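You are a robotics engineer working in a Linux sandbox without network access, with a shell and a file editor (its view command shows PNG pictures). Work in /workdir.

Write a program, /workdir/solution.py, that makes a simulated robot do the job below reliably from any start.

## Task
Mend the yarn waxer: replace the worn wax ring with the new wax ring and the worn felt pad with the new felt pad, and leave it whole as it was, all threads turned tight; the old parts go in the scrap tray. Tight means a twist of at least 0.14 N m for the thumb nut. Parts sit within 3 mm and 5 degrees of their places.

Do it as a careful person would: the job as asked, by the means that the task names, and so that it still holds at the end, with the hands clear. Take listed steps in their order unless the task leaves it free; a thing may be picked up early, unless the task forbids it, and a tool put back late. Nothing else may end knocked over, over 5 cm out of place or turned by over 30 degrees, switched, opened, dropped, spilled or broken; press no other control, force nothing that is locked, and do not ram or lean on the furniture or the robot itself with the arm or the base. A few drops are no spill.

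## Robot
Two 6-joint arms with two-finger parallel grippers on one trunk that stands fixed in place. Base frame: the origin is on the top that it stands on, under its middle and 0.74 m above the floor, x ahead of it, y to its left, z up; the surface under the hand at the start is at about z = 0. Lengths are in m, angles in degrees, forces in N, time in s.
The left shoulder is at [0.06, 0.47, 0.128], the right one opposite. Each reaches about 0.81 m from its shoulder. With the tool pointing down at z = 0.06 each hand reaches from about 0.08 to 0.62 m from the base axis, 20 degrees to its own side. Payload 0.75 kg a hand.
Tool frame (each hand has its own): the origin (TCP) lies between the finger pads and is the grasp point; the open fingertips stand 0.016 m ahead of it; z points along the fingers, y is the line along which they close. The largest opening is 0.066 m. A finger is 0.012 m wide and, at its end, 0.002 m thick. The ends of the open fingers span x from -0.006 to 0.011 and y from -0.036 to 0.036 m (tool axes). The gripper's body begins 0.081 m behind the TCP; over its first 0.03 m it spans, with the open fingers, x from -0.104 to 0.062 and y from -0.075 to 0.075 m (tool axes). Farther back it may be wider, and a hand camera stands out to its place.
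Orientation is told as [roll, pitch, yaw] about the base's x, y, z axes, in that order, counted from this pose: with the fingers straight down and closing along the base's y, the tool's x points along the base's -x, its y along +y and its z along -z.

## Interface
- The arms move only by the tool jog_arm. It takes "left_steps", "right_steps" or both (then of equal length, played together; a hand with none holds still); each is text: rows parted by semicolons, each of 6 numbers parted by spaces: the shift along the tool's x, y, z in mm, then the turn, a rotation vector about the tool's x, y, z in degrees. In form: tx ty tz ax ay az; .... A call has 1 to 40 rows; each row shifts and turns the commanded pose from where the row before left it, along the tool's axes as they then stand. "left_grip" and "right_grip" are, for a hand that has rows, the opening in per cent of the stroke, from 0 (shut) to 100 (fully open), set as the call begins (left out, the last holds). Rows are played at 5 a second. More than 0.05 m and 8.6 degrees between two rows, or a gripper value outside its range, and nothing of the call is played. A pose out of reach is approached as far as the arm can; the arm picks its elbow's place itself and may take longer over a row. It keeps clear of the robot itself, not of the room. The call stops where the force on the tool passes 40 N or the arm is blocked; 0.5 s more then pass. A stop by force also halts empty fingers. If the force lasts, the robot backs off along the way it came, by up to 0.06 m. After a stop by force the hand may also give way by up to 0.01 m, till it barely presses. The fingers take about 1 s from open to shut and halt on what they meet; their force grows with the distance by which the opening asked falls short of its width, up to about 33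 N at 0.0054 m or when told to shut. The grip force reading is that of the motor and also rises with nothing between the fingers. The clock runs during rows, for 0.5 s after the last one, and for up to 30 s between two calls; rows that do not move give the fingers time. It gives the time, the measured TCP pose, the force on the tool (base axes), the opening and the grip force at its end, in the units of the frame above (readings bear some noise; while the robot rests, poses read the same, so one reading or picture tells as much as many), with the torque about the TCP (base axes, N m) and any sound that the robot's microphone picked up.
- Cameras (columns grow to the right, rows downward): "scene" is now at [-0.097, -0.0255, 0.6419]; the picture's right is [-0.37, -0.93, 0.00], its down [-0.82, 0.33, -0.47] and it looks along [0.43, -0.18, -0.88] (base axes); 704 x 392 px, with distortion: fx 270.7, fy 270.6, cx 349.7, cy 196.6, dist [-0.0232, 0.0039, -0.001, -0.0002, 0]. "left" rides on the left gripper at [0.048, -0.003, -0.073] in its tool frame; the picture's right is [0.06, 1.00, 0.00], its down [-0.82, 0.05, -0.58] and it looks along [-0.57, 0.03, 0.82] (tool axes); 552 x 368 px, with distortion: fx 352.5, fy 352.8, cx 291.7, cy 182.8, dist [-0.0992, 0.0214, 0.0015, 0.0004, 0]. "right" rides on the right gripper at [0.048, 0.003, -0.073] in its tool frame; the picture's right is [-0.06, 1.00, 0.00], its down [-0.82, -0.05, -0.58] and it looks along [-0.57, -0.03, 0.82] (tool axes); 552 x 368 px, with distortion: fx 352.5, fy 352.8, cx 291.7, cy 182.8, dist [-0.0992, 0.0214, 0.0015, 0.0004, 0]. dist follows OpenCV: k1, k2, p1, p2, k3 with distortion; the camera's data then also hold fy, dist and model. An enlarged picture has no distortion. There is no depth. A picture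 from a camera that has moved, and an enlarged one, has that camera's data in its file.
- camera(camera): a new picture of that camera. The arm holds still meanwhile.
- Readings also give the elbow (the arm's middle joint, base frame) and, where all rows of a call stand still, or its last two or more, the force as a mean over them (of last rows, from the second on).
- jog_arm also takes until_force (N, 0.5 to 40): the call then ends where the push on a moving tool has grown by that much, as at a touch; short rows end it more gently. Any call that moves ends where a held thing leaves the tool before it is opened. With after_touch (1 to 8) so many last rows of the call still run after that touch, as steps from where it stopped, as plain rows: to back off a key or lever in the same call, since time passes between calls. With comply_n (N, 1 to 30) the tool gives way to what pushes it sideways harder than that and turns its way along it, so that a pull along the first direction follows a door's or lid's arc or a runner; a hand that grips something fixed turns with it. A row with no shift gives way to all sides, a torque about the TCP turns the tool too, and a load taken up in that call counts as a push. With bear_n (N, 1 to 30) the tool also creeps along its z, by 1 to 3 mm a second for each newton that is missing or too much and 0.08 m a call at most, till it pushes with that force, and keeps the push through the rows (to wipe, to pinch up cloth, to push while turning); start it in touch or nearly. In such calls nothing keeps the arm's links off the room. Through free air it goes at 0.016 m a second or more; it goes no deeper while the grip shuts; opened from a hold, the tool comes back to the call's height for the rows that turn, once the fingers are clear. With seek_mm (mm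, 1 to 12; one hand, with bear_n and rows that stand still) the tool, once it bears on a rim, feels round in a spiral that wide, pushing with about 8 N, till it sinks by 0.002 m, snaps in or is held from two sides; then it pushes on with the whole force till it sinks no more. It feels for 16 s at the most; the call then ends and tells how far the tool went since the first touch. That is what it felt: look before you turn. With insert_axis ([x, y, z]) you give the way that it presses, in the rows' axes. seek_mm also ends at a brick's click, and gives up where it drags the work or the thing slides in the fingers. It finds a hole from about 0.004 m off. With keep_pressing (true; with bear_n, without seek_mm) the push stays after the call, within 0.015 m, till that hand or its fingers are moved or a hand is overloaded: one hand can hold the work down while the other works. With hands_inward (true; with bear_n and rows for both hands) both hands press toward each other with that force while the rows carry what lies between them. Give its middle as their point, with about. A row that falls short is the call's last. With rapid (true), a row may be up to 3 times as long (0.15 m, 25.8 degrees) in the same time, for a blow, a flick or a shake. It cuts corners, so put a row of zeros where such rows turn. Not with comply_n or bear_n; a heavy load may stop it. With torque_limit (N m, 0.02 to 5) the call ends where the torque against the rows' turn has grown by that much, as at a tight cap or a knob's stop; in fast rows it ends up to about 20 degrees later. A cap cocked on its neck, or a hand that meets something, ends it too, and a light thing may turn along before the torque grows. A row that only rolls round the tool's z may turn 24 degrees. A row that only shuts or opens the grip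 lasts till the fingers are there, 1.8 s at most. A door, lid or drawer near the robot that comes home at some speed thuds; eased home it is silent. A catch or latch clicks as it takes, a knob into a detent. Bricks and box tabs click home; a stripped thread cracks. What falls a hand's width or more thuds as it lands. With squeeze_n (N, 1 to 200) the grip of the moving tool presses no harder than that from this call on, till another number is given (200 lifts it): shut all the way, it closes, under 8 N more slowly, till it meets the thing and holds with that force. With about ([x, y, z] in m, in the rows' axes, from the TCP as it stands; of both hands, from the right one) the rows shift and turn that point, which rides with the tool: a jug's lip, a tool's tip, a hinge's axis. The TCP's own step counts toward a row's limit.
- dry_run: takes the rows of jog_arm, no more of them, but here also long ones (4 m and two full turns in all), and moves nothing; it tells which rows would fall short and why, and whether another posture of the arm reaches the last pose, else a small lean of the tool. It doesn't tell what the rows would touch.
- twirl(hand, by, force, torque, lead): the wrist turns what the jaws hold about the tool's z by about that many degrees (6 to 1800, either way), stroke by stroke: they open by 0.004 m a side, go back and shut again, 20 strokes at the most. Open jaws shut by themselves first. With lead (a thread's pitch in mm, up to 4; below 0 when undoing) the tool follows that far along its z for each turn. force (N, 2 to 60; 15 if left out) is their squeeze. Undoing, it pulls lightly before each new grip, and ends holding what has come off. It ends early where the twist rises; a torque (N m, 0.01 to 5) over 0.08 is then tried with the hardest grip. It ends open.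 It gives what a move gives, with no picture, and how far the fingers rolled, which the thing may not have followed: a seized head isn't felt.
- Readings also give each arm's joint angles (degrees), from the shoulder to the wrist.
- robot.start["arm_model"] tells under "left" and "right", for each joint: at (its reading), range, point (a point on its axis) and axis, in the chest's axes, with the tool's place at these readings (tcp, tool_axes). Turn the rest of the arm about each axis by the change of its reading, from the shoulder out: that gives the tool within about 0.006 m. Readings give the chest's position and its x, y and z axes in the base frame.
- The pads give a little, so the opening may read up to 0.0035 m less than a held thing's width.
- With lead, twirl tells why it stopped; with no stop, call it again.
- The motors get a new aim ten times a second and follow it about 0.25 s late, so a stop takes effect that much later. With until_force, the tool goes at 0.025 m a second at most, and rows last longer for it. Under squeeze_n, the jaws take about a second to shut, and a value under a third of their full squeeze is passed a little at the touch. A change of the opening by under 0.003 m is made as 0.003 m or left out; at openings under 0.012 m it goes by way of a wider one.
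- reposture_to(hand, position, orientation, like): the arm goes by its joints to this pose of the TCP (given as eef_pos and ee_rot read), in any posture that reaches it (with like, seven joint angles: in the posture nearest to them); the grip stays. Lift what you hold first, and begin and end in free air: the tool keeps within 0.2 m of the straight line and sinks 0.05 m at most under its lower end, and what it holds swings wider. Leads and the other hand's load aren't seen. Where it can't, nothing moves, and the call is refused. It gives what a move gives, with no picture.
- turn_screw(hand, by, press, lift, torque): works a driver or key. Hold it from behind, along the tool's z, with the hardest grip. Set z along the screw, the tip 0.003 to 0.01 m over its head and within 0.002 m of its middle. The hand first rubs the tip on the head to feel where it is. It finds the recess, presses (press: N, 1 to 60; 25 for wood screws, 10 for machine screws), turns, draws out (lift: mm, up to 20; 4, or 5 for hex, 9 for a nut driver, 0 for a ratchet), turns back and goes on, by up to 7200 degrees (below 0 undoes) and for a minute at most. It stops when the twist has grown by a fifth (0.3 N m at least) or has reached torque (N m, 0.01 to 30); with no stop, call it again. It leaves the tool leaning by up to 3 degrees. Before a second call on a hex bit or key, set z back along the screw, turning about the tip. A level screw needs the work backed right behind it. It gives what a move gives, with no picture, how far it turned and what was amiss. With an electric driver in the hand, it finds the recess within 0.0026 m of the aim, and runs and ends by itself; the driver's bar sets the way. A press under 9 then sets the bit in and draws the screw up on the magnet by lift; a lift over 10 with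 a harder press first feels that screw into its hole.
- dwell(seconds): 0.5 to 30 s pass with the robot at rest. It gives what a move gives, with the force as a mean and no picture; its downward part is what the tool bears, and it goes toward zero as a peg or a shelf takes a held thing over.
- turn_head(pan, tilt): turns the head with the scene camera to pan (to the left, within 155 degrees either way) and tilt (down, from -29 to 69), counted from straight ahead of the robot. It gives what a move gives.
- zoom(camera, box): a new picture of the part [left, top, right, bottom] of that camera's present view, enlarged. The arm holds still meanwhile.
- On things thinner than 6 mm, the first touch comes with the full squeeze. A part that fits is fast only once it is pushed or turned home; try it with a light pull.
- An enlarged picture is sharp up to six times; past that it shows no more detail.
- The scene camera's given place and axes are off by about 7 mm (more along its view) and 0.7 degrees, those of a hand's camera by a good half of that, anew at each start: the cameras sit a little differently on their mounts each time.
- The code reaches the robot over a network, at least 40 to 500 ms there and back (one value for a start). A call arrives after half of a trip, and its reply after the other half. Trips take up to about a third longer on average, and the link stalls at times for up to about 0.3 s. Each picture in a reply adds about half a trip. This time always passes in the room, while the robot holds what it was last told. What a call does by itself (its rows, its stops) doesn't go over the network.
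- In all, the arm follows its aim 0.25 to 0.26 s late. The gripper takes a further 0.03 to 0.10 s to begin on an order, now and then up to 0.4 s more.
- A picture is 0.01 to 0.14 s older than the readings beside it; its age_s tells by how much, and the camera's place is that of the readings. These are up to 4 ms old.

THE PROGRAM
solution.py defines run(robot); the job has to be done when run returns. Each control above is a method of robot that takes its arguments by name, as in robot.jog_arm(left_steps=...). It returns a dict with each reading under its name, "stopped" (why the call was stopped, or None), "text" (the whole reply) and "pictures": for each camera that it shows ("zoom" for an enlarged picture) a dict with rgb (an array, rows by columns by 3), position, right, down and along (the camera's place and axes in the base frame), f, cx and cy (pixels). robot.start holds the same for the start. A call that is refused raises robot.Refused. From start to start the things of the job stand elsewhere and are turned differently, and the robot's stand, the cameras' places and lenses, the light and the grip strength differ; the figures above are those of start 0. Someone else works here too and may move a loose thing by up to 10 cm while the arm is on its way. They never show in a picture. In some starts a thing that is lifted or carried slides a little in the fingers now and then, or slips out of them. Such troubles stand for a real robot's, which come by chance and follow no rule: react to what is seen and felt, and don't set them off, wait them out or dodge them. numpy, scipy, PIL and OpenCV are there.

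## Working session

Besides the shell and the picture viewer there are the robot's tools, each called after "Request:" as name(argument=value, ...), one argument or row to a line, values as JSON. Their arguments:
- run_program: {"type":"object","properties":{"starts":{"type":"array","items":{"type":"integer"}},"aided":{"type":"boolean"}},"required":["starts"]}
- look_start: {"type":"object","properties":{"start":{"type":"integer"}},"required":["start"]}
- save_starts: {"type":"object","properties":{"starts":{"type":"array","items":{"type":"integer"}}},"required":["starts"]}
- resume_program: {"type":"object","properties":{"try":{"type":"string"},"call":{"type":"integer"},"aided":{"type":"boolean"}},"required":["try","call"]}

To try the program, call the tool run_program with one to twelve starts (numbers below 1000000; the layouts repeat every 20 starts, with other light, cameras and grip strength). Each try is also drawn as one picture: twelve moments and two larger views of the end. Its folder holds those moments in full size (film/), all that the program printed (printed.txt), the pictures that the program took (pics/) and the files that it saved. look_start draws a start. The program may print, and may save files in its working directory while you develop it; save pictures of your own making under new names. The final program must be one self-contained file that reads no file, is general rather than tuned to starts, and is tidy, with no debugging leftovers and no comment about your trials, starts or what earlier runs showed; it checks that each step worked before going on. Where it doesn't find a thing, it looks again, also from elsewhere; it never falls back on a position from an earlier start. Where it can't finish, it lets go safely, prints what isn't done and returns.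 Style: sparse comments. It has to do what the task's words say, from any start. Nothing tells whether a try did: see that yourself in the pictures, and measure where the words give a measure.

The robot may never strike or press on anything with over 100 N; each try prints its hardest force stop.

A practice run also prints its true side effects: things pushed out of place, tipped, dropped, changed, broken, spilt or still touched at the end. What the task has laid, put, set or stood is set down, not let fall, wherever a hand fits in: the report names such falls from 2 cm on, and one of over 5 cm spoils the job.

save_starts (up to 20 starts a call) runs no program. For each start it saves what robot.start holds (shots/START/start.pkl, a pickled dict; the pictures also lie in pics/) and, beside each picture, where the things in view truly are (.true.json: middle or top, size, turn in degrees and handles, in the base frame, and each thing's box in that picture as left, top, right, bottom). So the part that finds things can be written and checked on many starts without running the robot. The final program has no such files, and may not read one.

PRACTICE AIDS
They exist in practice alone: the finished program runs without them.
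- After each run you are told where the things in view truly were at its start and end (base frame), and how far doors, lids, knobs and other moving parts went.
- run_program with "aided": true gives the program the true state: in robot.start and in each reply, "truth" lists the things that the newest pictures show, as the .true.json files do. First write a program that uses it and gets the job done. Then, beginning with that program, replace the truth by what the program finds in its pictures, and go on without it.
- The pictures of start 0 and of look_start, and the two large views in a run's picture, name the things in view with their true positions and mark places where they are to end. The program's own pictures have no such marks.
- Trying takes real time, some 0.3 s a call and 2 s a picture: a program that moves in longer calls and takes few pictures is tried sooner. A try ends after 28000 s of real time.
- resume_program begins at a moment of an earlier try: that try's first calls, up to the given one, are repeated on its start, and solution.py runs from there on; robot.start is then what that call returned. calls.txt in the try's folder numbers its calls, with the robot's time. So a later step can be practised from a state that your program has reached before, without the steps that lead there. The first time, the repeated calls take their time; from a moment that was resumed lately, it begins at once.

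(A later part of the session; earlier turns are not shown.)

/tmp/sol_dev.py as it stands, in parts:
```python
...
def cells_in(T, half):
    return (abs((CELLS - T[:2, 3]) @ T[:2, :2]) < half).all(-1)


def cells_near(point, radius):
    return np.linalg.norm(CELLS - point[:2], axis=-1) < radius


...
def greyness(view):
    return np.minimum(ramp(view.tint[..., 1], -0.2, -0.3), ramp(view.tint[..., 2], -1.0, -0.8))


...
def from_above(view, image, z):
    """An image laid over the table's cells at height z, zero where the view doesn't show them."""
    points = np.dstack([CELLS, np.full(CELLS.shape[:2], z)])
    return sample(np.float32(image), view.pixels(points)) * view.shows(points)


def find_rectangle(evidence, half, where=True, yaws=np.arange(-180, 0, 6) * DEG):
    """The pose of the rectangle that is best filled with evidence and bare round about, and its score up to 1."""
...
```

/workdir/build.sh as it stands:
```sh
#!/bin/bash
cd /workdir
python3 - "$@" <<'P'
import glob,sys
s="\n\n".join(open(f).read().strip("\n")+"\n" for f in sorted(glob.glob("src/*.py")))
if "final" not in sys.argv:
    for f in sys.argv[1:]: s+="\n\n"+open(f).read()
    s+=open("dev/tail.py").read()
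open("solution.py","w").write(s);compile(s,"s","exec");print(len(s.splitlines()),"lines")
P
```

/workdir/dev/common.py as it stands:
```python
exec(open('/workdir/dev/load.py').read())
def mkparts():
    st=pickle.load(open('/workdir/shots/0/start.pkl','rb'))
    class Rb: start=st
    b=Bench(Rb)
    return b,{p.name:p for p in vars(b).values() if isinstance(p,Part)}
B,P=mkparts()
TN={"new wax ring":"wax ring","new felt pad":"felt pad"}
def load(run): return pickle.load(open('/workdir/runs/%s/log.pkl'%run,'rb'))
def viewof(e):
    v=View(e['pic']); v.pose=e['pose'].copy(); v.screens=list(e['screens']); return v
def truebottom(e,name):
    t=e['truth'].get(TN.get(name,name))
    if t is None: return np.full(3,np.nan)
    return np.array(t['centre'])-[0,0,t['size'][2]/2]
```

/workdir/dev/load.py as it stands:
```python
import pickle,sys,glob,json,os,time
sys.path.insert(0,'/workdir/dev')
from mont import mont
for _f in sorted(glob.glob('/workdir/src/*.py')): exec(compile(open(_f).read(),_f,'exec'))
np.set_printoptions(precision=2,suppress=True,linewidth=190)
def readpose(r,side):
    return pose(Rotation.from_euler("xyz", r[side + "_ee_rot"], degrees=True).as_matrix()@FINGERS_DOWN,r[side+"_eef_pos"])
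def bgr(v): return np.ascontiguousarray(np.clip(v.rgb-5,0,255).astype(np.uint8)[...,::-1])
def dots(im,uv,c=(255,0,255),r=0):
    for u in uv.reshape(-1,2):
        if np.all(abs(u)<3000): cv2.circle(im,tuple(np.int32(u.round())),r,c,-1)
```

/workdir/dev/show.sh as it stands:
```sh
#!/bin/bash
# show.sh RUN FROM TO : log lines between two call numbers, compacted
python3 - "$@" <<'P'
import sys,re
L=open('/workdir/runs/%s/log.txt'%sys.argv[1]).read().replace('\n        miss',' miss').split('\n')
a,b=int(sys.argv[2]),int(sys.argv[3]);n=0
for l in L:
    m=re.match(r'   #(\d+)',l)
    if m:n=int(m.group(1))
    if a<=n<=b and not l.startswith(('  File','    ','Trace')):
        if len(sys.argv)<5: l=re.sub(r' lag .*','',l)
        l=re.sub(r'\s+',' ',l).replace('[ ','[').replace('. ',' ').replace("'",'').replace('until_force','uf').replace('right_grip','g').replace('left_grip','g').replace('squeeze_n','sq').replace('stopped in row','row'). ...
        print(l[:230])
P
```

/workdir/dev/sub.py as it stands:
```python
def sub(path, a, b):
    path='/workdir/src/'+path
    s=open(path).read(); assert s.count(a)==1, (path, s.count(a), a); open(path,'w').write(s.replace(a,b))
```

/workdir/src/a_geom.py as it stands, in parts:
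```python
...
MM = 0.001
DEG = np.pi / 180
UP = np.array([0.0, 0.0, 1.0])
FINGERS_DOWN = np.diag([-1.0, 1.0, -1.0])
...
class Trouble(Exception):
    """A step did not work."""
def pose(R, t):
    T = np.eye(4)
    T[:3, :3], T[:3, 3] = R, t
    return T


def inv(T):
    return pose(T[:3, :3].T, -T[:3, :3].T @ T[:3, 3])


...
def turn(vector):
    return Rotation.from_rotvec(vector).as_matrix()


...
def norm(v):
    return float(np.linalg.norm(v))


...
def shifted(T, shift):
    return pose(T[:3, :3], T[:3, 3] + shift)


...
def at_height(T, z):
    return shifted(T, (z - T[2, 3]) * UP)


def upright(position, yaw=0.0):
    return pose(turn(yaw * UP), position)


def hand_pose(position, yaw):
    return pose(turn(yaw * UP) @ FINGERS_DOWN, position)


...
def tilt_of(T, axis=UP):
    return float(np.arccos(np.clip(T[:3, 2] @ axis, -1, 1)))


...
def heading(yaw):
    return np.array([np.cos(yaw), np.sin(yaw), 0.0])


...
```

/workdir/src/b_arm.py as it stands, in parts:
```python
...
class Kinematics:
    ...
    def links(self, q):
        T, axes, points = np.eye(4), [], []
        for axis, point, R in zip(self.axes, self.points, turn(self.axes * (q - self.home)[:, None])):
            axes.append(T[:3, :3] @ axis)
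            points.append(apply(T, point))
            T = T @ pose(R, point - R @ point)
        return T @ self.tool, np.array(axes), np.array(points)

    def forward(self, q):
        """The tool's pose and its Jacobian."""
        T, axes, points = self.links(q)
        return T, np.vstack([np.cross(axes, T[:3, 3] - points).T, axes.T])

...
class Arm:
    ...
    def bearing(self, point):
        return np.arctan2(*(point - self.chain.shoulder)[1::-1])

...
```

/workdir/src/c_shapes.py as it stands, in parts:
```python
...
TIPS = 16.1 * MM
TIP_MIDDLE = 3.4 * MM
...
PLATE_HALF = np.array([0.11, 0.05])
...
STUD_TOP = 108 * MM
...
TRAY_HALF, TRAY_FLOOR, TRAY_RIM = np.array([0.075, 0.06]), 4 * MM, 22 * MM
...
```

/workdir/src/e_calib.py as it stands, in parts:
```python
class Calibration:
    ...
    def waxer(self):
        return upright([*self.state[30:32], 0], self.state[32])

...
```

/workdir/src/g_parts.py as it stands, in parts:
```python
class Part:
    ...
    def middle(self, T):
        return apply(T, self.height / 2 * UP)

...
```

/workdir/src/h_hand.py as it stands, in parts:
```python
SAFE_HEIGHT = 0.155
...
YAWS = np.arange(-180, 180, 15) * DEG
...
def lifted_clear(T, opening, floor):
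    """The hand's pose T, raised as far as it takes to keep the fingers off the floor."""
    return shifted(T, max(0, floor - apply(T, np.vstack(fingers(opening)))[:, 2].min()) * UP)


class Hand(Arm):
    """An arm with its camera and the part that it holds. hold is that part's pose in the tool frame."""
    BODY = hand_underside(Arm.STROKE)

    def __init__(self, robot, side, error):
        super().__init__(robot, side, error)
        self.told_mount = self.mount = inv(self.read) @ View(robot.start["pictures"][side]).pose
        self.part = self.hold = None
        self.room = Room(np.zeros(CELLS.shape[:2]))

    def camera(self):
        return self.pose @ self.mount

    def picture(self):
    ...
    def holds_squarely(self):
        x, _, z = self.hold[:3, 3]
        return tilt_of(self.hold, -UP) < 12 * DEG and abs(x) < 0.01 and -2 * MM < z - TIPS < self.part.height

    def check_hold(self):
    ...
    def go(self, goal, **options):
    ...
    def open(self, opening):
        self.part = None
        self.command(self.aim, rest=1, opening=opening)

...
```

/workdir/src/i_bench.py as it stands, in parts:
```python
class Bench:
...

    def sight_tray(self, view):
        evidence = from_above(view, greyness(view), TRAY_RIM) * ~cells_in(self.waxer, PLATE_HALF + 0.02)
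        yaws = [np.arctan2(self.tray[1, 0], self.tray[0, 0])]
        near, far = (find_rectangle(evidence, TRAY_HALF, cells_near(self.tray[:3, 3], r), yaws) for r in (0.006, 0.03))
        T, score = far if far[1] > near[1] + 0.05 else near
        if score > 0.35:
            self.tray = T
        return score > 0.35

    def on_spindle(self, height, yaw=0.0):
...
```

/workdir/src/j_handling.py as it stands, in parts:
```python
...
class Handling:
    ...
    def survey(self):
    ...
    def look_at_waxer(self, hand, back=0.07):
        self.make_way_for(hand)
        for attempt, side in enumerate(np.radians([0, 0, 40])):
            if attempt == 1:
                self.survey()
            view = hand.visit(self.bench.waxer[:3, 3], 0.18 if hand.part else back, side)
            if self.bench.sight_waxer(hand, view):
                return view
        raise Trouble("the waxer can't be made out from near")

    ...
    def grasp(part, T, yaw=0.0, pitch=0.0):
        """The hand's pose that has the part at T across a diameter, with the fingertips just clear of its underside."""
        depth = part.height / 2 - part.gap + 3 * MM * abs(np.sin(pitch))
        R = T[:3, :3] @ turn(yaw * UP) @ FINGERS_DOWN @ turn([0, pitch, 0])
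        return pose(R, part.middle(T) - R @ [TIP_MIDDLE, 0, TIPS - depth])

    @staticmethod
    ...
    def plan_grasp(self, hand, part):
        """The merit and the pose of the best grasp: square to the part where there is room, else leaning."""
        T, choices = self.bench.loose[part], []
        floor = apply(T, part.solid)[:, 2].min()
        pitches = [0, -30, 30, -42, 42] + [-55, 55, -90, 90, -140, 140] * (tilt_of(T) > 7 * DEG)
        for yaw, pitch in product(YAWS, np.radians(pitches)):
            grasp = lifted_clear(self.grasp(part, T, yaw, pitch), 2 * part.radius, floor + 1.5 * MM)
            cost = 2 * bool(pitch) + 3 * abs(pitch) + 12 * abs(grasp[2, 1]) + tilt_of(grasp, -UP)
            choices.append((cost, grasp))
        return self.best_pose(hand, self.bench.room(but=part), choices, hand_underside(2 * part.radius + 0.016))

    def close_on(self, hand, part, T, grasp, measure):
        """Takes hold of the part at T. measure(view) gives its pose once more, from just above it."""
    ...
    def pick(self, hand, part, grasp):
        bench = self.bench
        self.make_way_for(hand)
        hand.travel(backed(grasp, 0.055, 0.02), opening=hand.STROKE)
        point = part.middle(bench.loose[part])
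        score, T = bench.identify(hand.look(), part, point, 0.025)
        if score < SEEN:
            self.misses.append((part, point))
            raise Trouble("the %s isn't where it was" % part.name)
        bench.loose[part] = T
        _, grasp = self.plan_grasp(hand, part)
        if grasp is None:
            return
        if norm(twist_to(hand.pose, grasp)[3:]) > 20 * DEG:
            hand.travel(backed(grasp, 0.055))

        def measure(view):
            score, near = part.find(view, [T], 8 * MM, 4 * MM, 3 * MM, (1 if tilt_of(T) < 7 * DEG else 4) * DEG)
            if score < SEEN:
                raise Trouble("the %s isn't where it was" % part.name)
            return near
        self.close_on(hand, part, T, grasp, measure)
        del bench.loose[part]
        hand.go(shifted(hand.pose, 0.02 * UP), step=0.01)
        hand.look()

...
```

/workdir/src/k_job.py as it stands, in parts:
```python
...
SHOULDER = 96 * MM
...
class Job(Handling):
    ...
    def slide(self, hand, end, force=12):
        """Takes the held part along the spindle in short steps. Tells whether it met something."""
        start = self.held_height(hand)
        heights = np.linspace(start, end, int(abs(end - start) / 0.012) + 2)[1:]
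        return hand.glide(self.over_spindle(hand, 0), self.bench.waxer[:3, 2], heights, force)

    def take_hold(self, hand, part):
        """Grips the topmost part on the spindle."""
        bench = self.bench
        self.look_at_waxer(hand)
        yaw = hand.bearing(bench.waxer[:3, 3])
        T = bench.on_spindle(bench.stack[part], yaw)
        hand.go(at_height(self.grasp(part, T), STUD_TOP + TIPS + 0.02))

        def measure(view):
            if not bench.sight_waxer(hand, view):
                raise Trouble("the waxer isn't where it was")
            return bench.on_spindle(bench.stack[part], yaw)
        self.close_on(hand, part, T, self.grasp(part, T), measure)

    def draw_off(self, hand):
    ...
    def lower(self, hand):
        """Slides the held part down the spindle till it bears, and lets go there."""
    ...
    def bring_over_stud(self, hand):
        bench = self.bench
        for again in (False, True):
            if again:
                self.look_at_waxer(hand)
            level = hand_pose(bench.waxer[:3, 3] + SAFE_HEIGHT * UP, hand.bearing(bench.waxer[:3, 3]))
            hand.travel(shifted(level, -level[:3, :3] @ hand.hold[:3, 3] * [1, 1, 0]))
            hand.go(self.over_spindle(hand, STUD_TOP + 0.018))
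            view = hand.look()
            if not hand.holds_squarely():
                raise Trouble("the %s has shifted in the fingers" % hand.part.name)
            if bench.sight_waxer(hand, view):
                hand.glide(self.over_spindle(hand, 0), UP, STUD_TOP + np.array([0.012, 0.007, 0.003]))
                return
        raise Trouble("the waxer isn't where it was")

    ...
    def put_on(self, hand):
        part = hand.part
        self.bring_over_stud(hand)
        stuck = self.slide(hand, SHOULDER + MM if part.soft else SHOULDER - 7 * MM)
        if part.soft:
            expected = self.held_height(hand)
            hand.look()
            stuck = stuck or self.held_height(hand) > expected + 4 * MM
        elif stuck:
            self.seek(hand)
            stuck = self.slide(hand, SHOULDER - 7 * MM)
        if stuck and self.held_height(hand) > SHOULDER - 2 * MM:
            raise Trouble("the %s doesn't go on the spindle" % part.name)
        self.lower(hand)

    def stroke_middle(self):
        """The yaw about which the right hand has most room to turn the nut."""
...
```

```bash
cd /workdir && cat > dev/trayfit2.py <<'E'
exec(open('/workdir/dev/common.py').read())
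import glob
rng=np.random.default_rng(0); good=[];bad=[]
for f in sorted(glob.glob('/workdir/runs/04[45]*/log.pkl')):
    L=pickle.load(open(f,'rb'))
    for e in L:
        if e['kind']=='survey' and e['ok']: tray=e['tray']
        if e['kind']=='tray':
            v=viewof(e); ev=from_above(v, greyness(v), TRAY_RIM) * ~cells_in(e['waxer'], PLATE_HALF + 0.02)
            for out,sh in ((good,np.zeros(3)),(bad,heading(rng.uniform(0,7))*rng.uniform(.05,.1))):
                P0=shifted(tray,sh)
                T,sc=find_rectangle(ev,TRAY_HALF,cells_near(P0[:3,3],0.03),[np.arctan2(P0[1,0],P0[0,0])])
                seen=(ev!=0)[cells_in(T,TRAY_HALF+0.014)].mean()
                out.append((sc,seen,sc/seen,norm((T-tray)[:2,3])*1e3))
np.set_printoptions(precision=2,suppress=True)
good,bad=np.array(good),np.array(bad)
for n,a in (('good',good),('bad',bad)): print(n,np.percentile(a,[0,5,50,95,100],axis=0).T)
print(bad[np.argsort(-bad[:,2])[:8]])
E
python3 dev/trayfit2.py
```

```text
good [[0.31 0.35 0.74 0.84 0.91]
 [0.3  0.34 0.93 0.96 1.  ]
 [0.76 0.78 0.84 1.03 1.1 ]
 [0.   0.   3.54 5.59 9.01]]
bad [[ -0.04  -0.01   0.17   0.4    0.52]
 [  0.24   0.3    0.81   1.     1.  ]
 [ -0.07  -0.01   0.28   0.52   0.72]
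 [ 21.36  25.68  53.03  99.87 124.82]]
[[  0.25   0.35   0.72  67.68]
 [  0.31   0.45   0.69  25.12]
 [  0.31   0.51   0.61  22.64]
 [  0.25   0.43   0.59  30.52]
 [  0.22   0.39   0.56  34.  ]
 [  0.26   0.46   0.56  25.  ]
 [  0.52   0.96   0.54  25.5 ]
 [  0.13   0.25   0.52 120.42]]
```

```bash
cd /workdir && python3 - <<'E'
exec(open('/workdir/dev/sub.py').read())
sub('i_bench.py','''        if score > 0.35:
            self.tray = T
        return score > 0.35
''','''        found = score > 0.7 * max(0.3, (evidence != 0)[cells_in(T, TRAY_HALF + 0.014)].mean())
        if found:
            self.tray = T
        return found
''')
sub('i_bench.py','''    def sight_tray(self, view):
''','''    def sight_tray(self, view):
        """Measures the tray in a hand's view. Tells whether it is about where it was."""
''')
E
dev/show.sh 045_start33 378 400 | cut -c1-170; echo; dev/show.sh 045_start41 326 340 | cut -c1-170
```

```text
 #378 camera {camera: right}
 find[378] measure_hold new felt pad 15 score 1.19 at [345.8 -3.1 128.9] moved [-0.1 0 -0 ] tilt 1 -true [-4.1 2.8 -3.6]
 find[378] measure_hold new felt pad 1 score 1.19 at [345.8 -3.1 128.9] moved [-0.1 -0 0 ] tilt 1 -true [-4.1 2.8 -3.6]
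 waxer[378] True share 1.00 [344.7 -9.6 -0.6] tilt 0.04 -true [-4.3 2.4]
 #379 r [5.6 -3.7 -6 1.1 -1.7 -0 ] {uf: 12} p [353.5 -7.4 144.7] F [-2.4 -3.5 -1.5] tz -0.02 w 29.3/1.6 STOP touch miss [0.4 2.3 8.8]
 #380 r [2.4 -1 5.2 -0 0.4 -0.1] {uf: 12} p [352.3 -8.9 130.6] F [2.5 4.7 0.5] tz 0.01 w 29.3/2.1 STOP touch miss [-0.8 0.8 -5.3]
 #381 r [1 -1.4 -3.7 0.1 -0.9 -0.2] {uf: 12} p [352.2 -9.1 129 ] F [1.3 1.2 0.7] tz -0.02 w 29.3/1.5 STOP touch miss [-0.9 0.7 -1.6]
 #382 r [0.7 -1.3 -1.6 0.2 -1 -0.1] {uf: 12} p [352.9 -9.6 121 ] F [0.3 0.9 -0.4] tz -0.02 w 29.3/0.9 STOP touch miss [-0.2 0.2 -5.9]
slide right (after #382)
 #383 r [0.1 -0.4 4.4 -0 -1 -0 ] {uf: 12} p [352.5 -10.5 105.3] F [5.5 8.4 3.5] tz -0.03 w 26.5/8.2 STOP touch miss [-0.6 -0.6 -7.6]
 #384 camera {camera: right}
 find[384] measure_hold new felt pad 15 score 0.73 at [347.7 -3.8 87.6] moved [2.8 5.9 -1.1] tilt 27 -true [-1.9 6.2 -2.4]
 find[384] measure_hold new felt pad 1 score 0.38 at [345.3 -7.8 89.1] moved [0.5 1.8 0.4] tilt 2 -true [-3.7 4.3 -0.4]
lower right (after #384)
slide right (after #384)
 #385 r [47.1 8.9 34.8 6.3 26 1.9] {uf: 10} p [351.5 -12.1 105.6] F [-2.1 -4.1 0.1] tz -0.03 w 26.9/3.2 STOP touch miss [-1.4 -6.1 14.1]
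 #386 r [44.8 8.6 35 6.1 25.7 1.9] {uf: 10} p [344 -19.7 94.8] F [3.8 7.4 -0.4] tz -0.03 w 19.5/0.0 STOP touch miss [-8.8 -13.8 3 ]
 #387 r [35.5 6.6 35.6 5 21 1.8] {uf: 10} p [341.1 -25.8 96 ] F [0.8 2.5 -1.6] tz -0.03 w 0.0/14.5 STOP touch miss [-11.6 -19.9 4.1]
TROUBLE the new felt pad slipped out of the fingers (after #387)
recover new felt pad (after #387)
 #388 r [0 0 0 0 0 0.] {g: 66.11} p [341.5 -25.6 96.7] F [4.5 6.9 0.1] tz 0.01 w 43.7/0.0 
survey (after #388)
 #389 r [21.1 -0.3 -52.4 -0.5 -0.4 0.5] p [335.2 -32.4 147.9] F [1.5 2.1 -2.4] tz -0.02 w 43.7/0.0 miss [-6.1 -7.2 -4 ]
 #390 r [255 -348.5 -13.1 -6.7 -10.7 56.9] p [300.1 -478.4 217.9] F [4 1.2 0.4] tz -0.03 w 43.7/0.1 miss [0.7 -2 9.1]
 #391 zoom {camera: scene, box: [131, 98, 595, 296]}
 #392 zoom {camera: scene, box: [286, 132, 392, 188]}
 waxer[392] True share 0.97 [346.4 -7.5 -0 ] tilt 0.04 -true [-2.6 4.5]
 survey True [315 -285.] [337.5 260 ]
look_for new felt pad (after #392)
 find[392] find_on_spindle new felt pad 13 score 0.75 at [346.1 -7.7 69.3] moved [-0.4 -0.3 0.3] tilt 0 -true [-2.9 4.3 -0.2]
install new felt pad (after #392)
height_seen new felt pad (after #392)
look_at_waxer right (after #392)
 #393 r [-194.1 346 51.2 3.4 -0 -58.9] {g: 100.0} p [305.6 -68.2 157.8] F [-2.6 -5.9 -2 ] tz 0.01 w 65.9/0.0 miss [-9.7 3 1.5]
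 #394 camera {camera: right}
 waxer[394] True share 0.99 [346.1 -7.5 0.1] tilt 0.04 -true [-2.9 4.5]
 find[394] find_on_spindle new felt pad 13 score 0.73 at [345.8 -8 69.6] moved [-0.3 -0.6 0.5] tilt 1 -true [-3.2 3.9 0.1]
install brass weight (after #394)
fetch brass weight (after #394)
pick right brass weight (after #394)
 #395 r [92.5 78.1 -0.6 -1.9 -2 -31.8] {g: 100.0} p [205.8 -133.1 152.5] F [1.4 5.7 0.1] tz 0.00 w 65.9/0.0 miss [0.2 -1.8 -0.6]
 #396 r [-3.4 1.6 87.5 -1 1.4 -0.3] {uf: 20} p [205.6 -130.8 72.5] F [0.4 0.8 3.1] tz 0.01 w 65.9/0.1 miss [0.5 0.7 -0.5]
 #397 camera {camera: right}
 find[397] identify brass weight 3 score 0.94 at [199.8 -110.8 -2.6] moved [0 0.8 -2.6] tilt 1 -true [-1.2 3.1 -2.6]
 find[397] identify brass weight 66 score 1.02 at [199.8 -110.9 -1.2] moved [-0 -2 -6.7] tilt 5 -true [-1.3 2.4 -1.3]
close_on right brass weight (after #397)
 #398 r [-23.8 -1.9 28.8 0.3 -1.7 -15.2] {uf: 20, g: 75.64} p [203.6 -112.1 39.5] F [-1 -4 1.3] tz 0.01 w 49.9/0.0 miss [-0.4 -0.6 0.3]
 #399 camera {camera: right}
 find[399] measure brass weight 1 score 0.99 at [199.7 -111.3 -1 ] moved [-0.1 -0.6 1.6] tilt 1 -true [-1.3 2.5 -1 ]
 #400 r [5.4 4.2 10.5 -0.1 0.4 -0.3] {uf: 12} p [202.2 -114 32.6] F [-0.2 0.5 2.1] tz -0.02 w 49.9/0.1 miss [-1.5 -1.9 -0.2]

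 #326 l [-0.8 -3.9 75.1 0.3 1.5 0.3] {uf: 20} p [209 208.3 86.7] F [1 -0.5 3.3] tz 0.02 w 65.9/0.0 miss [1.2 -1 2.1]
 #327 camera {camera: left}
 find[327] identify new felt pad 3 score 1.05 at [218.3 184.1 11.7] moved [2.1 -1.9 -0.3] tilt 1 -true [4.3 -0.9 -0.8]
 find[327] identify new felt pad 66 score 1.04 at [218.6 183.7 11 ] moved [2.4 -3.9 -0.2] tilt 4 -true [4.4 -1.2 -1.5]
close_on left new felt pad (after #327)
 #328 l [-26.9 0.9 34.5 0.9 -0.9 -0.8] {uf: 20, g: 72.16} p [219.1 191.5 46.4] F [-2.8 4.3 0.6] tz 0.00 w 48.1/0.0 miss [-1 1 -1.2]
 #329 camera {camera: left}
 find[329] measure new felt pad 1 score 1.03 at [218.1 183.8 12.3] moved [-0.2 -0.3 0.7] tilt 2 -true [4 -1.1 -0.2]
 #330 l [4.6 0.1 9.6 -0.4 -0.1 0.7] {uf: 12} p [220.2 189.8 42.2] F [0.7 -1.1 1.7] tz 0.05 w 48.1/0.0 miss [0.6 -0.7 2 ]
 #331 l [0.8 -0.7 7.4 -0.2 -0 0.1] {uf: 12} p [220.8 190.8 35.2] F [0.9 -1.5 3 ] tz 0.06 w 48.1/0.0 miss [1.1 0.4 0.5]
 #332 l [0.1 -1.2 5.4 0.1 -0 0.1] {uf: 12} p [219.9 191.2 30.1] F [-0.1 -1.5 2.5] tz 0.02 w 48.1/0.1 miss [0.1 0.9 0.4]
 #333 l [0 0 0 0 0 0.] {sq: 1.8, g: 0.0} p [218 191.4 27.7] F [0.2 -0.7 5.6] tz 0.02 w 29.4/1.4 
 #334 l [-6.7 1 -30.4 -0 -1.8 -0.2] p [219.4 189.9 50.7] F [-1.3 1.7 0.1] tz 0.02 w 10.3/0.0 STOP the held thing left the tool miss [1.2 -1.5 3.1]
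TROUBLE the new felt pad slipped out of the fingers (after #334)
recover new felt pad (after #334)
 #335 l [0 0 0 0 0 0.] {g: 66.11} p [219.6 189.5 50.6] F [1.1 -1.4 0 ] tz 0.00 w 43.3/0.0 
survey (after #335)
 #336 l [-1.1 4.4 -108.6 -0.2 -0.9 -0.5] p [219.5 189.8 151.9] F [0.5 -0.7 -4.1] tz -0.01 w 43.3/0.1 miss [-0.8 0.4 -1.7]
 #337 l [92.8 270 -43.4 1.6 4.5 -60.2] p [291 475.5 206.7] F [-3.1 -0.2 -3.8] tz 0.02 w 43.3/0.1 miss [-1.9 0.5 -2.5]
 #338 zoom {camera: scene, box: [146, 103, 569, 293]}
 #339 zoom {camera: scene, box: [320, 190, 431, 253]}
 waxer[339] True share 0.95 [157.8 -90.5 0.1] tilt 0.05 -true [1.8 -0.5]
 survey True [220 -330.] [230 170.]
look_for new felt pad (after #339)
 find[339] find_on_spindle new felt pad 13 score -0.00 at [157.5 -90.5 81.4] moved [-0.2 0.1 12.3] tilt 0 -true [-55.5 -276.5 68.9]
spot new felt pad (after #339)
 #340 zoom {camera: scene, box: [245, 191, 287, 233]}
 find[340] identify new felt pad 3 score 0.98 at [213.6 185.2 13.1] moved [-0.9 -1.8 1.1] tilt 2 -true [0.5 -0.9 0.6]
 find[340] identify new felt pad 66 score 1.16 at [217.1 187.5 6.5] moved [2.6 -1.1 -4.8] tilt 4 -true [3.8 1.3 -6 ]
install new felt pad (after #340)
fetch new felt pad (after #340)
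pick left new felt pad (after #340)
```

```bash
cd /workdir && cat > dev/noise.py <<'E'
exec(open('/workdir/dev/common.py').read())
import glob
rows=[]
for f in sorted(glob.glob('/workdir/runs/04[345]*/cmds.pkl')):
    C=pickle.load(open(f,'rb')); prev={}
    for n,side,q0,a0,a1,q1,k,r,F,part in C:
        h=B.right if side=='right' else B.left
        T,axes,pts=h.chain.links(q1); _,J=h.chain.forward(q1)
        s=norm(pts[4]-pts[1])/h.chain.span
        G=np.linalg.inv(J.T)[:3]
        if side in prev and T[2,3]>0.128 and not k.get('torque_limit') and 'opening' not in k:
            rows.append((s,norm(G[:,2]),norm(G[:,1]),norm(F),norm(F-prev[side]),abs(F[2]),bool(r),k.get('until_force',0)))
        prev[side]=F
R=np.array(rows,float)
for a,b in zip([0,.7,.8,.85,.9,.93,.95,.96,.97,.98],[.7,.8,.85,.9,.93,.95,.96,.97,.98,1]):
    m=(R[:,0]>=a)&(R[:,0]<b)
    if m.any():
        u=m&(R[:,7]>0)&(R[:,7]<13)
        print(a,m.sum(),'G %.1f %.1f'%tuple(R[m,1:3].mean(0)),'|F|',np.percentile(R[m,3],[50,95,100]).round(1),'dF',np.percentile(R[m,4],[50,95,100]).round(1),'Fz',np.percentile(R[m,5],[50,95]).round(1),'stops %d/%d'%(R[u,6].sum(),u.sum()))
E
python3 dev/noise.py
```

```text
0 868 G 4.2 3.4 |F| [3.9 5.7 6.8] dF [ 4.1  9.6 17.6] Fz [2.7 4.2] stops 0/69
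0.7 402 G 5.0 3.3 |F| [3.6 7.  8.1] dF [ 1.8 10.3 18.4] Fz [2.5 4.3] stops 0/87
0.8 550 G 6.0 3.5 |F| [ 3.9  8.8 10.8] dF [ 2.4 13.6 18.9] Fz [2.3 4.3] stops 0/204
0.85 298 G 6.6 3.8 |F| [ 4.   9.4 11.5] dF [ 2.3 14.7 20.1] Fz [2.6 4.2] stops 0/65
0.9 78 G 8.4 4.5 |F| [ 5.1 11.9 12.5] dF [ 3.4 16.4 21. ] Fz [2.4 3.8] stops 0/22
0.93 72 G 9.7 5.1 |F| [ 6.2 11.6 12.7] dF [ 4.5 18.  22. ] Fz [2.8 4. ] stops 1/9
0.95 34 G 11.3 5.8 |F| [ 7.9 13.4 14.2] dF [ 4.9 11.2 11.6] Fz [3.  3.9] stops 0/4
0.96 71 G 12.7 6.5 |F| [ 9.5 14.2 15.8] dF [ 7.9 23.4 25.2] Fz [2.7 3.8] stops 1/15
0.97 45 G 14.9 7.6 |F| [11.6 15.1 16.7] dF [ 5.4 25.3 27.2] Fz [2.6 4.1] stops 0/7
0.98 58 G 1027.2 508.7 |F| [10.4 13.3 14.6] dF [ 8.1 16.  26.7] Fz [2.5 3.9] stops 6/10
```

```bash
cd /workdir && cat > dev/stretch.py <<'E'
exec(open('/workdir/dev/common.py').read())
h=B.right; print('span',h.chain.span,'wrist',h.chain.wrist,'sh',h.chain.shoulder)
import glob
for f in sorted(glob.glob('/workdir/runs/04[345]*/cmds.pkl')):
    C=pickle.load(open(f,'rb')); out=[]
    for n,side,q0,a0,a1,q1,k,r,F,part in C:
        h=B.right if side=='right' else B.left
        T,axes,pts=h.chain.links(q1)
        s=norm(pts[4]-pts[1])/h.chain.span
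        if s>0.965: out.append('%d%s:%.3f@%d'%(n,side[0],s,T[2,3]*1e3))
    if out: print(f.split('/')[-2],len(out),' '.join(out[:22]))
E
python3 dev/stretch.py | cut -c1-420
```

```text
span 0.6059201195044981 wrist [-0.   0.  -0.2] sh [ 0.06 -0.47  0.13]
043_start20 1 253r:0.968@142
043_start21 1 242l:0.969@157
043_start22 1 344l:0.968@151
043_start23 2 335l:0.991@128 336l:0.982@126
044_start29 1 363l:0.974@161
044_start30 1 328l:0.975@157
044_start31 1 9l:0.975@155
044_start33 68 22r:0.974@150 23r:0.967@134 121r:0.968@138 123r:0.978@152 136r:0.971@139 140r:0.981@152 146r:0.973@141 158r:0.967@124 159r:0.969@130 161r:0.984@154 174r:0.978@140 184r:0.965@117 185r:0.970@127 187r:0.988@161 228r:0.977@140 241r:0.967@129 242r:0.969@133 244r:0.981@157 300r:0.982@153 301r:0.975@134 304r:0.966@136 321r:0.981@155
044_start35 1 9l:0.970@144
044_start36 3 242l:0.966@152 322l:0.972@152 332l:0.969@156
044_start37 2 241l:0.976@156 330l:0.968@151
045_start33 53 22r:0.975@149 109r:0.973@150 123r:0.973@138 133r:0.967@133 135r:0.980@153 149r:0.977@139 160r:0.969@132 162r:0.984@152 205r:0.977@141 218r:0.968@131 220r:0.980@157 268l:0.968@155 282r:0.981@155 283r:0.989@141 285r:0.985@128 286r:0.986@132 287r:0.982@122 288r:0.977@112 289r:0.969@104 301r:0.997@156 319r:0.983@148 320r:0.979@134
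045_start38 2 256l:0.983@153 350l:0.966@151
045_start40 1 279r:0.973@143
045_start42 3 262l:0.974@160 366l:0.967@151 377l:0.971@151
045_start44 1 248r:0.965@170
045_start45 2 115r:0.968@152 125r:0.981@154
045_start49 4 233l:0.967@155 243l:0.991@156 321l:0.965@159 332l:0.970@158
045_start53 55 22r:0.972@151 23r:0.966@137 123r:0.971@153 137r:0.973@141 147r:0.968@135 149r:0.979@154 163r:0.972@141 177r:0.969@134 179r:0.982@157 221r:0.978@141 236r:0.967@127 237r:0.975@141 239r:0.986@160 303r:0.980@169 304r:0.972@137 306r:0.969@129 307r:0.966@124 320r:0.980@155 335r:0.974@149 336r:0.979@132 338r:0.976@124 339r:0.969@120
```

```bash
cd /workdir && python3 - <<'E'
exec(open('/workdir/dev/sub.py').read())
sub('a_geom.py','''def hand_pose(position, yaw):
    return pose(turn(yaw * UP) @ FINGERS_DOWN, position)
''','''def hand_pose(position, yaw, pitch=0.0):
    return pose(turn(yaw * UP) @ FINGERS_DOWN @ turn([0, pitch, 0]), position)
''')
sub('h_hand.py','''    """An arm with its camera and the part that it holds. hold is that part's pose in the tool frame."""
''','''    """An arm with its camera and the part that it holds.

    hold is that part's pose in the tool frame. pitch is the lean with which the hand takes parts by choice.
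    """
''')
sub('h_hand.py','''        self.part = self.hold = None
        self.room''','''        self.part, self.hold, self.pitch = None, None, 0.0
        self.room''')
sub('h_hand.py','''        return tilt_of(self.hold, -UP) < 12 * DEG and abs(x) < 0.01 and -2 * MM < z - TIPS < self.part.height
''','''        tilt = tilt_of(hand_pose(np.zeros(3), 0, self.pitch) @ self.hold)
        return tilt < 12 * DEG and abs(x) < 0.01 and -2 * MM < z - TIPS < self.part.height
''')
sub('j_handling.py','''        R = T[:3, :3] @ turn(yaw * UP) @ FINGERS_DOWN @ turn([0, pitch, 0])
        return pose(R, part.middle(T) - R @ [TIP_MIDDLE, 0, TIPS - depth])
''','''        return T @ hand_pose(part.height / 2 * UP, yaw, pitch) @ upright([-TIP_MIDDLE, 0, depth - TIPS])
''')
sub('j_handling.py','''        pitches = [0, -30, 30, -42, 42] + [-55, 55, -90, 90, -140, 140] * (tilt_of(T) > 7 * DEG)
        for yaw, pitch in product(YAWS, np.radians(pitches)):
            grasp = lifted_clear(self.grasp(part, T, yaw, pitch), 2 * part.radius, floor + 1.5 * MM)
            cost = 2 * bool(pitch) + 3 * abs(pitch) + 12 * abs(grasp[2, 1]) + tilt_of(grasp, -UP)
''','''        pitches = [-30, 30, -42, 42] + [-55, 55, -90, 90, -140, 140] * (tilt_of(T) > 7 * DEG)
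        for yaw, pitch in product(YAWS, [hand.pitch, *np.radians(pitches)]):
            grasp = lifted_clear(self.grasp(part, T, yaw, pitch), 2 * part.radius, floor + 1.5 * MM)
            cost = (2 + 3 * abs(pitch)) * (pitch != hand.pitch) + 12 * abs(grasp[2, 1]) + tilt_of(grasp, -UP)
''')
sub('k_job.py','''        self.survey()
        for part in (self.bench.ring, self.bench.pad):
''','''        self.survey()
        if norm((self.bench.waxer[:3, 3] - self.right.chain.shoulder)[:2]) > 0.525:
            self.right.pitch = -8 * DEG  # An arm that is stretched out straight moves in jerks.
        for part in (self.bench.ring, self.bench.pad):
''')
sub('k_job.py','''        hand.go(at_height(self.grasp(part, T), STUD_TOP + TIPS + 0.02))
''','''        grasp = self.grasp(part, T, pitch=hand.pitch)
        hand.go(at_height(grasp, STUD_TOP + TIPS + 0.02))
''')
sub('k_job.py','''        self.close_on(hand, part, T, self.grasp(part, T), measure)
''','''        self.close_on(hand, part, T, grasp, measure)
''')
sub('k_job.py','''            level = hand_pose(bench.waxer[:3, 3] + SAFE_HEIGHT * UP, hand.bearing(bench.waxer[:3, 3]))
''','''            level = hand_pose(bench.waxer[:3, 3] + SAFE_HEIGHT * UP, hand.bearing(bench.waxer[:3, 3]), hand.pitch)
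''')
sub('k_job.py','''        stuck = self.slide(hand, SHOULDER + MM if part.soft else SHOULDER - 7 * MM)
''','''        hold, stuck = hand.hold, self.slide(hand, SHOULDER + MM if part.soft else SHOULDER - 7 * MM)
''')
sub('k_job.py','''            raise Trouble("the %s doesn't go on the spindle" % part.name)
        self.lower(hand)
''','''            raise Trouble("the %s doesn't go on the spindle" % part.name)
        hand.hold = hold
        self.lower(hand)
''')
E
grep -n "backed(" src/*.py
```

```text
src/h_hand.py:6:def backed(T, up, back=0.0):
src/h_hand.py:185:        self.go(backed(self.pose, 0.02), step=0.01)
src/j_handling.py:109:        hand.go(backed(grasp, clear + 8 * MM), opening=2 * part.radius + 0.016)
src/j_handling.py:122:        hand.travel(backed(grasp, 0.055, 0.02), opening=hand.STROKE)
src/j_handling.py:133:            hand.travel(backed(grasp, 0.055))
src/k_job.py:162:            hand.travel(backed(grasp, 0.032), opening=0.046)
```

```bash
cd /workdir && awk 'length>120{print FILENAME": "FNR": "length}' src/*.py; ./build.sh
```

```text
1791 lines
```

Request:
run_program(
  starts=[33,73,93,113,133,46,47,55],
  aided=true,
)

```text
start 33: the program ran to its end; ended at 878 s after 598 calls; force stops 0; side effects: none; picture: runs/046_start33/film.png
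truly, at the start (base frame, m): yarn waxer middle [0.349, -0.011, 0.054], turned -97.0 degrees; porcelain disc middle [0.349, -0.011, 0.039], turned -97.0 degrees; wax ring middle [0.229, 0.171, 0.017], turned 132.0 degrees; porcelain disc middle [0.349, -0.011, 0.064], turned -97.0 degrees; felt pad middle [0.245, 0.281, 0.017], turned -46.0 degrees; brass weight middle [0.349, -0.011, 0.086], turned -97.0 degrees; thumb nut middle [0.349, -0.011, 0.105], turned -97.0 degrees; worn wax ring middle [0.349, -0.011, 0.052], turned -97.0 degrees; worn felt pad middle [0.349, -0.011, 0.073], turned -97.0 degrees; scrap tray top [0.315, -0.289, 0.004], turned -97.0 degrees; waxer parts board middle [0.345, 0.255, 0.006], turned -90.0 degrees; scrap tray middle [0.315, -0.289, 0.011], turned -97.0 degrees; leaflet middle [0.557, -0.103, 0.133], turned -81.0 degrees
truly, at the end (base frame, m): yarn waxer middle [0.349, -0.011, 0.054], turned -97.0 degrees; porcelain disc middle [0.349, -0.011, 0.039], turned -97.0 degrees; wax ring middle [0.349, -0.011, 0.052], turned 44.0 degrees; porcelain disc middle [0.349, -0.011, 0.064], turned -78.0 degrees; felt pad middle [0.349, -0.011, 0.073], turned -99.0 degrees; brass weight middle [0.349, -0.011, 0.086], turned -100.0 degrees; thumb nut middle [0.349, -0.011, 0.105], turned -2.0 degrees; worn wax ring middle [0.325, -0.316, 0.012], turned 174.0 degrees; worn felt pad middle [0.312, -0.268, 0.009], turned -91.0 degrees; scrap tray top [0.315, -0.289, 0.004], turned -96.0 degrees; scrap tray middle [0.315, -0.289, 0.011], turned -96.0 degrees; waxer parts board middle [0.345, 0.255, 0.006], turned -90.0 degrees
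Trouble: the new felt pad slipped out of the fingers

start 73: the program ran to its end; ended at 1001 s after 615 calls; force stops 0; side effects: none; picture: runs/046_start73/film.png
truly, at the start (base frame, m): yarn waxer middle [0.349, -0.011, 0.054], turned -97.0 degrees; porcelain disc middle [0.349, -0.011, 0.039], turned -97.0 degrees; wax ring middle [0.229, 0.171, 0.017], turned 132.0 degrees; porcelain disc middle [0.349, -0.011, 0.064], turned -97.0 degrees; felt pad middle [0.245, 0.281, 0.017], turned -46.0 degrees; brass weight middle [0.349, -0.011, 0.086], turned -97.0 degrees; thumb nut middle [0.349, -0.011, 0.105], turned -97.0 degrees; worn wax ring middle [0.349, -0.011, 0.052], turned -97.0 degrees; worn felt pad middle [0.349, -0.011, 0.073], turned -97.0 degrees; scrap tray top [0.315, -0.289, 0.004], turned -96.0 degrees; leaflet middle [0.557, -0.103, 0.133], turned -81.0 degrees; scrap tray middle [0.315, -0.289, 0.011], turned -96.0 degrees; waxer parts board middle [0.345, 0.255, 0.006], turned -90.0 degrees
truly, at the end (base frame, m): yarn waxer middle [0.349, -0.011, 0.054], turned -97.0 degrees; porcelain disc middle [0.349, -0.011, 0.039], turned -98.0 degrees; wax ring middle [0.349, -0.011, 0.052], turned -137.0 degrees; porcelain disc middle [0.349, -0.011, 0.064], turned -101.0 degrees; felt pad middle [0.349, -0.011, 0.073], turned -101.0 degrees; brass weight middle [0.349, -0.011, 0.086], turned -99.0 degrees; thumb nut middle [0.349, -0.011, 0.105], turned 35.0 degrees; worn wax ring middle [0.322, -0.315, 0.012], turned -171.0 degrees; worn felt pad middle [0.312, -0.268, 0.009], turned -112.0 degrees; scrap tray top [0.315, -0.289, 0.004], turned -96.0 degrees; scrap tray middle [0.315, -0.289, 0.011],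 turned -96.0 degrees; waxer parts board middle [0.345, 0.255, 0.006], turned -90.0 degrees
Trouble: the thumb nut doesn't go on the stud

start 93: the program ran to its end; ended at 947 s after 609 calls; force stops 0; side effects: none; picture: runs/046_start93/film.png
truly, at the start (base frame, m): yarn waxer middle [0.349, -0.011, 0.054], turned -97.0 degrees; porcelain disc middle [0.349, -0.011, 0.039], turned -97.0 degrees; wax ring middle [0.229, 0.171, 0.017], turned 132.0 degrees; porcelain disc middle [0.349, -0.011, 0.064], turned -97.0 degrees; felt pad middle [0.245, 0.281, 0.017], turned -46.0 degrees; brass weight middle [0.349, -0.011, 0.086], turned -97.0 degrees; thumb nut middle [0.349, -0.011, 0.105], turned -97.0 degrees; worn wax ring middle [0.349, -0.011, 0.052], turned -97.0 degrees; worn felt pad middle [0.349, -0.011, 0.073], turned -97.0 degrees; scrap tray top [0.315, -0.289, 0.004], turned -96.0 degrees; leaflet middle [0.557, -0.103, 0.133], turned -81.0 degrees; waxer parts board middle [0.345, 0.255, 0.006], turned -90.0 degrees; scrap tray middle [0.315, -0.289, 0.011], turned -96.0 degrees
truly, at the end (base frame, m): yarn waxer middle [0.347, -0.014, 0.054], turned -97.0 degrees; porcelain disc middle [0.347, -0.014, 0.039], turned -100.0 degrees; wax ring middle [0.347, -0.014, 0.052], turned 35.0 degrees; porcelain disc middle [0.347, -0.014, 0.064], turned -107.0 degrees; felt pad middle [0.347, -0.014, 0.073], turned -108.0 degrees; brass weight middle [0.347, -0.014, 0.086], turned -108.0 degrees; thumb nut middle [0.347, -0.014, 0.105], turned -130.0 degrees; worn wax ring middle [0.325, -0.316, 0.012], turned 175.0 degrees; worn felt pad middle [0.313, -0.268, 0.009], turned -113.0 degrees; scrap tray top [0.316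, -0.288, 0.004], turned -96.0 degrees; scrap tray middle [0.316, -0.288, 0.011], turned -96.0 degrees; waxer parts board middle [0.345, 0.255, 0.006], turned -90.0 degrees

start 113: the program ran to its end; ended at 999 s after 609 calls; force stops 0; side effects: none; picture: runs/046_start113/film.png
truly, at the start (base frame, m): yarn waxer middle [0.349, -0.011, 0.054], turned -97.0 degrees; porcelain disc middle [0.349, -0.011, 0.039], turned -97.0 degrees; wax ring middle [0.229, 0.171, 0.017], turned 132.0 degrees; porcelain disc middle [0.349, -0.011, 0.064], turned -97.0 degrees; felt pad middle [0.245, 0.281, 0.017], turned -46.0 degrees; brass weight middle [0.349, -0.011, 0.086], turned -97.0 degrees; thumb nut middle [0.349, -0.011, 0.105], turned -97.0 degrees; worn wax ring middle [0.349, -0.011, 0.052], turned -97.0 degrees; worn felt pad middle [0.349, -0.011, 0.073], turned -97.0 degrees; scrap tray top [0.315, -0.289, 0.004], turned -97.0 degrees; leaflet middle [0.557, -0.103, 0.133], turned -81.0 degrees; scrap tray middle [0.315, -0.289, 0.011], turned -97.0 degrees; waxer parts board middle [0.345, 0.255, 0.006], turned -90.0 degrees
truly, at the end (base frame, m): yarn waxer middle [0.348, -0.013, 0.054], turned -97.0 degrees; porcelain disc middle [0.348, -0.012, 0.039], turned -96.0 degrees; wax ring middle [0.348, -0.012, 0.052], turned -167.0 degrees; porcelain disc middle [0.348, -0.012, 0.064], turned -79.0 degrees; felt pad middle [0.348, -0.012, 0.073], turned -101.0 degrees; brass weight middle [0.348, -0.012, 0.086], turned -100.0 degrees; thumb nut middle [0.348, -0.013, 0.105], turned 2.0 degrees; worn wax ring middle [0.296, -0.313, 0.012], turned -125.0 degrees; worn felt pad middle [0.315, -0.263, 0.009], turned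 -95.0 degrees; scrap tray top [0.317, -0.288, 0.004], turned -97.0 degrees; scrap tray middle [0.317, -0.288, 0.011], turned -97.0 degrees; waxer parts board middle [0.345, 0.255, 0.006], turned -90.0 degrees
Trouble: the new felt pad slipped out of the fingers

start 133: the program ran to its end; ended at 1020 s after 689 calls; force stops 0; side effects: none; picture: runs/046_start133/film.png
truly, at the start (base frame, m): yarn waxer middle [0.349, -0.011, 0.054], turned -97.0 degrees; porcelain disc middle [0.349, -0.011, 0.039], turned -97.0 degrees; wax ring middle [0.229, 0.171, 0.017], turned 132.0 degrees; porcelain disc middle [0.349, -0.011, 0.064], turned -97.0 degrees; felt pad middle [0.245, 0.281, 0.017], turned -46.0 degrees; brass weight middle [0.349, -0.011, 0.086], turned -97.0 degrees; thumb nut middle [0.349, -0.011, 0.105], turned -97.0 degrees; worn wax ring middle [0.349, -0.011, 0.052], turned -97.0 degrees; worn felt pad middle [0.349, -0.011, 0.073], turned -97.0 degrees; scrap tray top [0.315, -0.289, 0.004], turned -96.0 degrees; waxer parts board middle [0.345, 0.255, 0.006], turned -90.0 degrees; leaflet middle [0.557, -0.103, 0.133], turned -81.0 degrees; scrap tray middle [0.315, -0.289, 0.011], turned -96.0 degrees
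truly, at the end (base frame, m): yarn waxer middle [0.35, -0.009, 0.054], turned -97.0 degrees; porcelain disc middle [0.351, -0.009, 0.039], turned -94.0 degrees; wax ring middle [0.351, -0.009, 0.052], turned 25.0 degrees; porcelain disc middle [0.351, -0.009, 0.064], turned -93.0 degrees; felt pad middle [0.35, -0.009, 0.073], turned -102.0 degrees; brass weight middle [0.351, -0.009, 0.086], turned -11.0 degrees; thumb nut middle [0.35, -0.009, 0.105], turned 160.0 degrees; worn wax ring middle [0.295, -0.315, 0.012], turned -121.0 degrees; worn felt pad middle [0.314, -0.27, 0.009], turned -80.0 degrees; scrap tray top [0.315, -0.289, 0.004], turned -96.0 degrees; scrap tray middle [0.315, -0.289, 0.011], turned -96.0 degrees; waxer parts board middle [0.345, 0.255, 0.006], turned -90.0 degrees
Trouble: the fingers missed the thumb nut
Trouble: the brass weight slipped out of the fingers
Trouble: the fingers met something beside the brass weight

start 46: the program ran to its end; ended at 754 s after 495 calls; force stops 0; side effects: none; picture: runs/046_start46/film.png
truly, at the start (base frame, m): yarn waxer middle [0.14, -0.02, 0.054], turned -77.0 degrees; porcelain disc middle [0.14, -0.02, 0.039], turned -77.0 degrees; wax ring middle [0.188, 0.223, 0.02], turned -39.0 degrees; porcelain disc middle [0.14, -0.02, 0.064], turned -77.0 degrees; felt pad middle [0.289, 0.212, 0.017], turned 121.0 degrees; brass weight middle [0.14, -0.02, 0.086], turned -77.0 degrees; thumb nut middle [0.14, -0.02, 0.105], turned -77.0 degrees; scrap tray top [0.209, -0.273, 0.004], turned -108.0 degrees; leaflet middle [0.497, -0.079, 0.133], turned -84.0 degrees; waxer parts board middle [0.217, 0.26, 0.006], turned -73.0 degrees; scrap tray middle [0.209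, -0.273, 0.011], turned -108.0 degrees
truly, at the end (base frame, m): yarn waxer middle [0.14, -0.02, 0.054], turned -77.0 degrees; porcelain disc middle [0.14, -0.02, 0.039], turned -79.0 degrees; porcelain disc middle [0.14, -0.02, 0.064], turned -84.0 degrees; felt pad middle [0.14, -0.02, 0.073], turned 79.0 degrees; brass weight middle [0.14, -0.02, 0.086], turned -77.0 degrees; thumb nut middle [0.14, -0.02, 0.105], turned -122.0 degrees; worn wax ring middle [0.215, -0.301, 0.012], turned -40.0 degrees; worn felt pad middle [0.214, -0.254, 0.009], turned -96.0 degrees; scrap tray top [0.212, -0.272, 0.004], turned -108.0 degrees; scrap tray middle [0.212, -0.272, 0.011], turned -108.0 degrees; waxer parts board middle [0.217, 0.26, 0.006], turned -73.0 degrees; leaflet middle [0.497, -0.079, 0.133], turned -84.0 degrees

start 47: the program ran to its end; ended at 870 s after 500 calls; force stops 0; side effects: none; picture: runs/046_start47/film.png
truly, at the start (base frame, m): yarn waxer middle [0.205, -0.153, 0.054], turned -141.0 degrees; porcelain disc middle [0.205, -0.153, 0.039], turned -141.0 degrees; wax ring middle [0.146, 0.056, 0.02], turned -47.0 degrees; porcelain disc middle [0.205, -0.153, 0.064], turned -141.0 degrees; felt pad middle [0.212, 0.154, 0.017], turned -109.0 degrees; brass weight middle [0.205, -0.153, 0.086], turned -141.0 degrees; thumb nut middle [0.205, -0.153, 0.105], turned -141.0 degrees; worn felt pad middle [0.205, -0.153, 0.073], turned -141.0 degrees; scrap tray top [0.236, -0.427, 0.004], turned -93.0 degrees; scrap tray middle [0.236, -0.427, 0.011], turned -93.0 degrees; leaflet middle [0.494, -0.116, 0.133], turned -95.0 degrees; waxer parts board middle [0.242, 0.123, 0.006], turned -94.0 degrees
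truly, at the end (base frame, m): yarn waxer middle [0.205, -0.153, 0.054], turned -141.0 degrees; porcelain disc middle [0.206, -0.152, 0.039], turned -140.0 degrees; wax ring middle [0.205, -0.153, 0.052], turned -57.0 degrees; porcelain disc middle [0.205, -0.153, 0.064], turned -141.0 degrees; felt pad middle [0.205, -0.153, 0.073], turned -53.0 degrees; brass weight middle [0.205, -0.153, 0.086], turned -138.0 degrees; thumb nut middle [0.205, -0.153, 0.105], turned 123.0 degrees; worn wax ring middle [0.234, -0.406, 0.012], turned -161.0 degrees; worn felt pad middle [0.232, -0.456, 0.009], turned 169.0 degrees; scrap tray top [0.239, -0.432, 0.004], turned -94.0 degrees; scrap tray middle [0.239, -0.432, 0.011], turned -94.0 degrees; leaflet middle [0.494, -0.116, 0.133], turned -95.0 degrees; waxer parts board middle [0.242, 0.123, 0.006], turned -94.0 degrees

start 55: the program ran to its end; ended at 1145 s after 615 calls; force stops 0; side effects: none; picture: runs/046_start55/film.png
truly, at the start (base frame, m): yarn waxer middle [0.186, -0.174, 0.054], turned -129.0 degrees; porcelain disc middle [0.186, -0.174, 0.039], turned -129.0 degrees; wax ring middle [0.185, 0.125, 0.02], turned 125.0 degrees; porcelain disc middle [0.186, -0.174, 0.064], turned -129.0 degrees; felt pad middle [0.242, 0.077, 0.017], turned 106.0 degrees; brass weight middle [0.186, -0.174, 0.086], turned -129.0 degrees; thumb nut middle [0.186, -0.174, 0.105], turned -129.0 degrees; scrap tray top [0.234, -0.452, 0.004], turned -80.0 degrees; scrap tray middle [0.234, -0.452, 0.011], turned -80.0 degrees; leaflet middle [0.501, -0.214, 0.133], turned -87.0 degrees
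truly, at the end (base frame, m): yarn waxer middle [0.186, -0.175, 0.054], turned -129.0 degrees; porcelain disc middle [0.186, -0.175, 0.039], turned -131.0 degrees; wax ring middle [0.186, -0.175, 0.052], turned 113.0 degrees; porcelain disc middle [0.186, -0.175, 0.064], turned -145.0 degrees; felt pad middle [0.186, -0.175, 0.073], turned -138.0 degrees; brass weight middle [0.186, -0.175, 0.086], turned -135.0 degrees; thumb nut middle [0.186, -0.175, 0.105], turned -177.0 degrees; worn wax ring middle [0.24, -0.419, 0.012], turned -151.0 degrees; worn felt pad middle [0.231, -0.47, 0.009], turned 156.0 degrees; scrap tray top [0.234, -0.452, 0.004], turned -80.0 degrees; scrap tray middle [0.234, -0.452, 0.011], turned -80.0 degrees; leaflet middle [0.501, -0.214, 0.133], turned -87.0 degrees; waxer parts board middle [0.225, 0.107, 0.006], turned -97.0 degrees
Trouble: the new felt pad slipped out of the fingers
Trouble: the fingers missed the new felt pad
```

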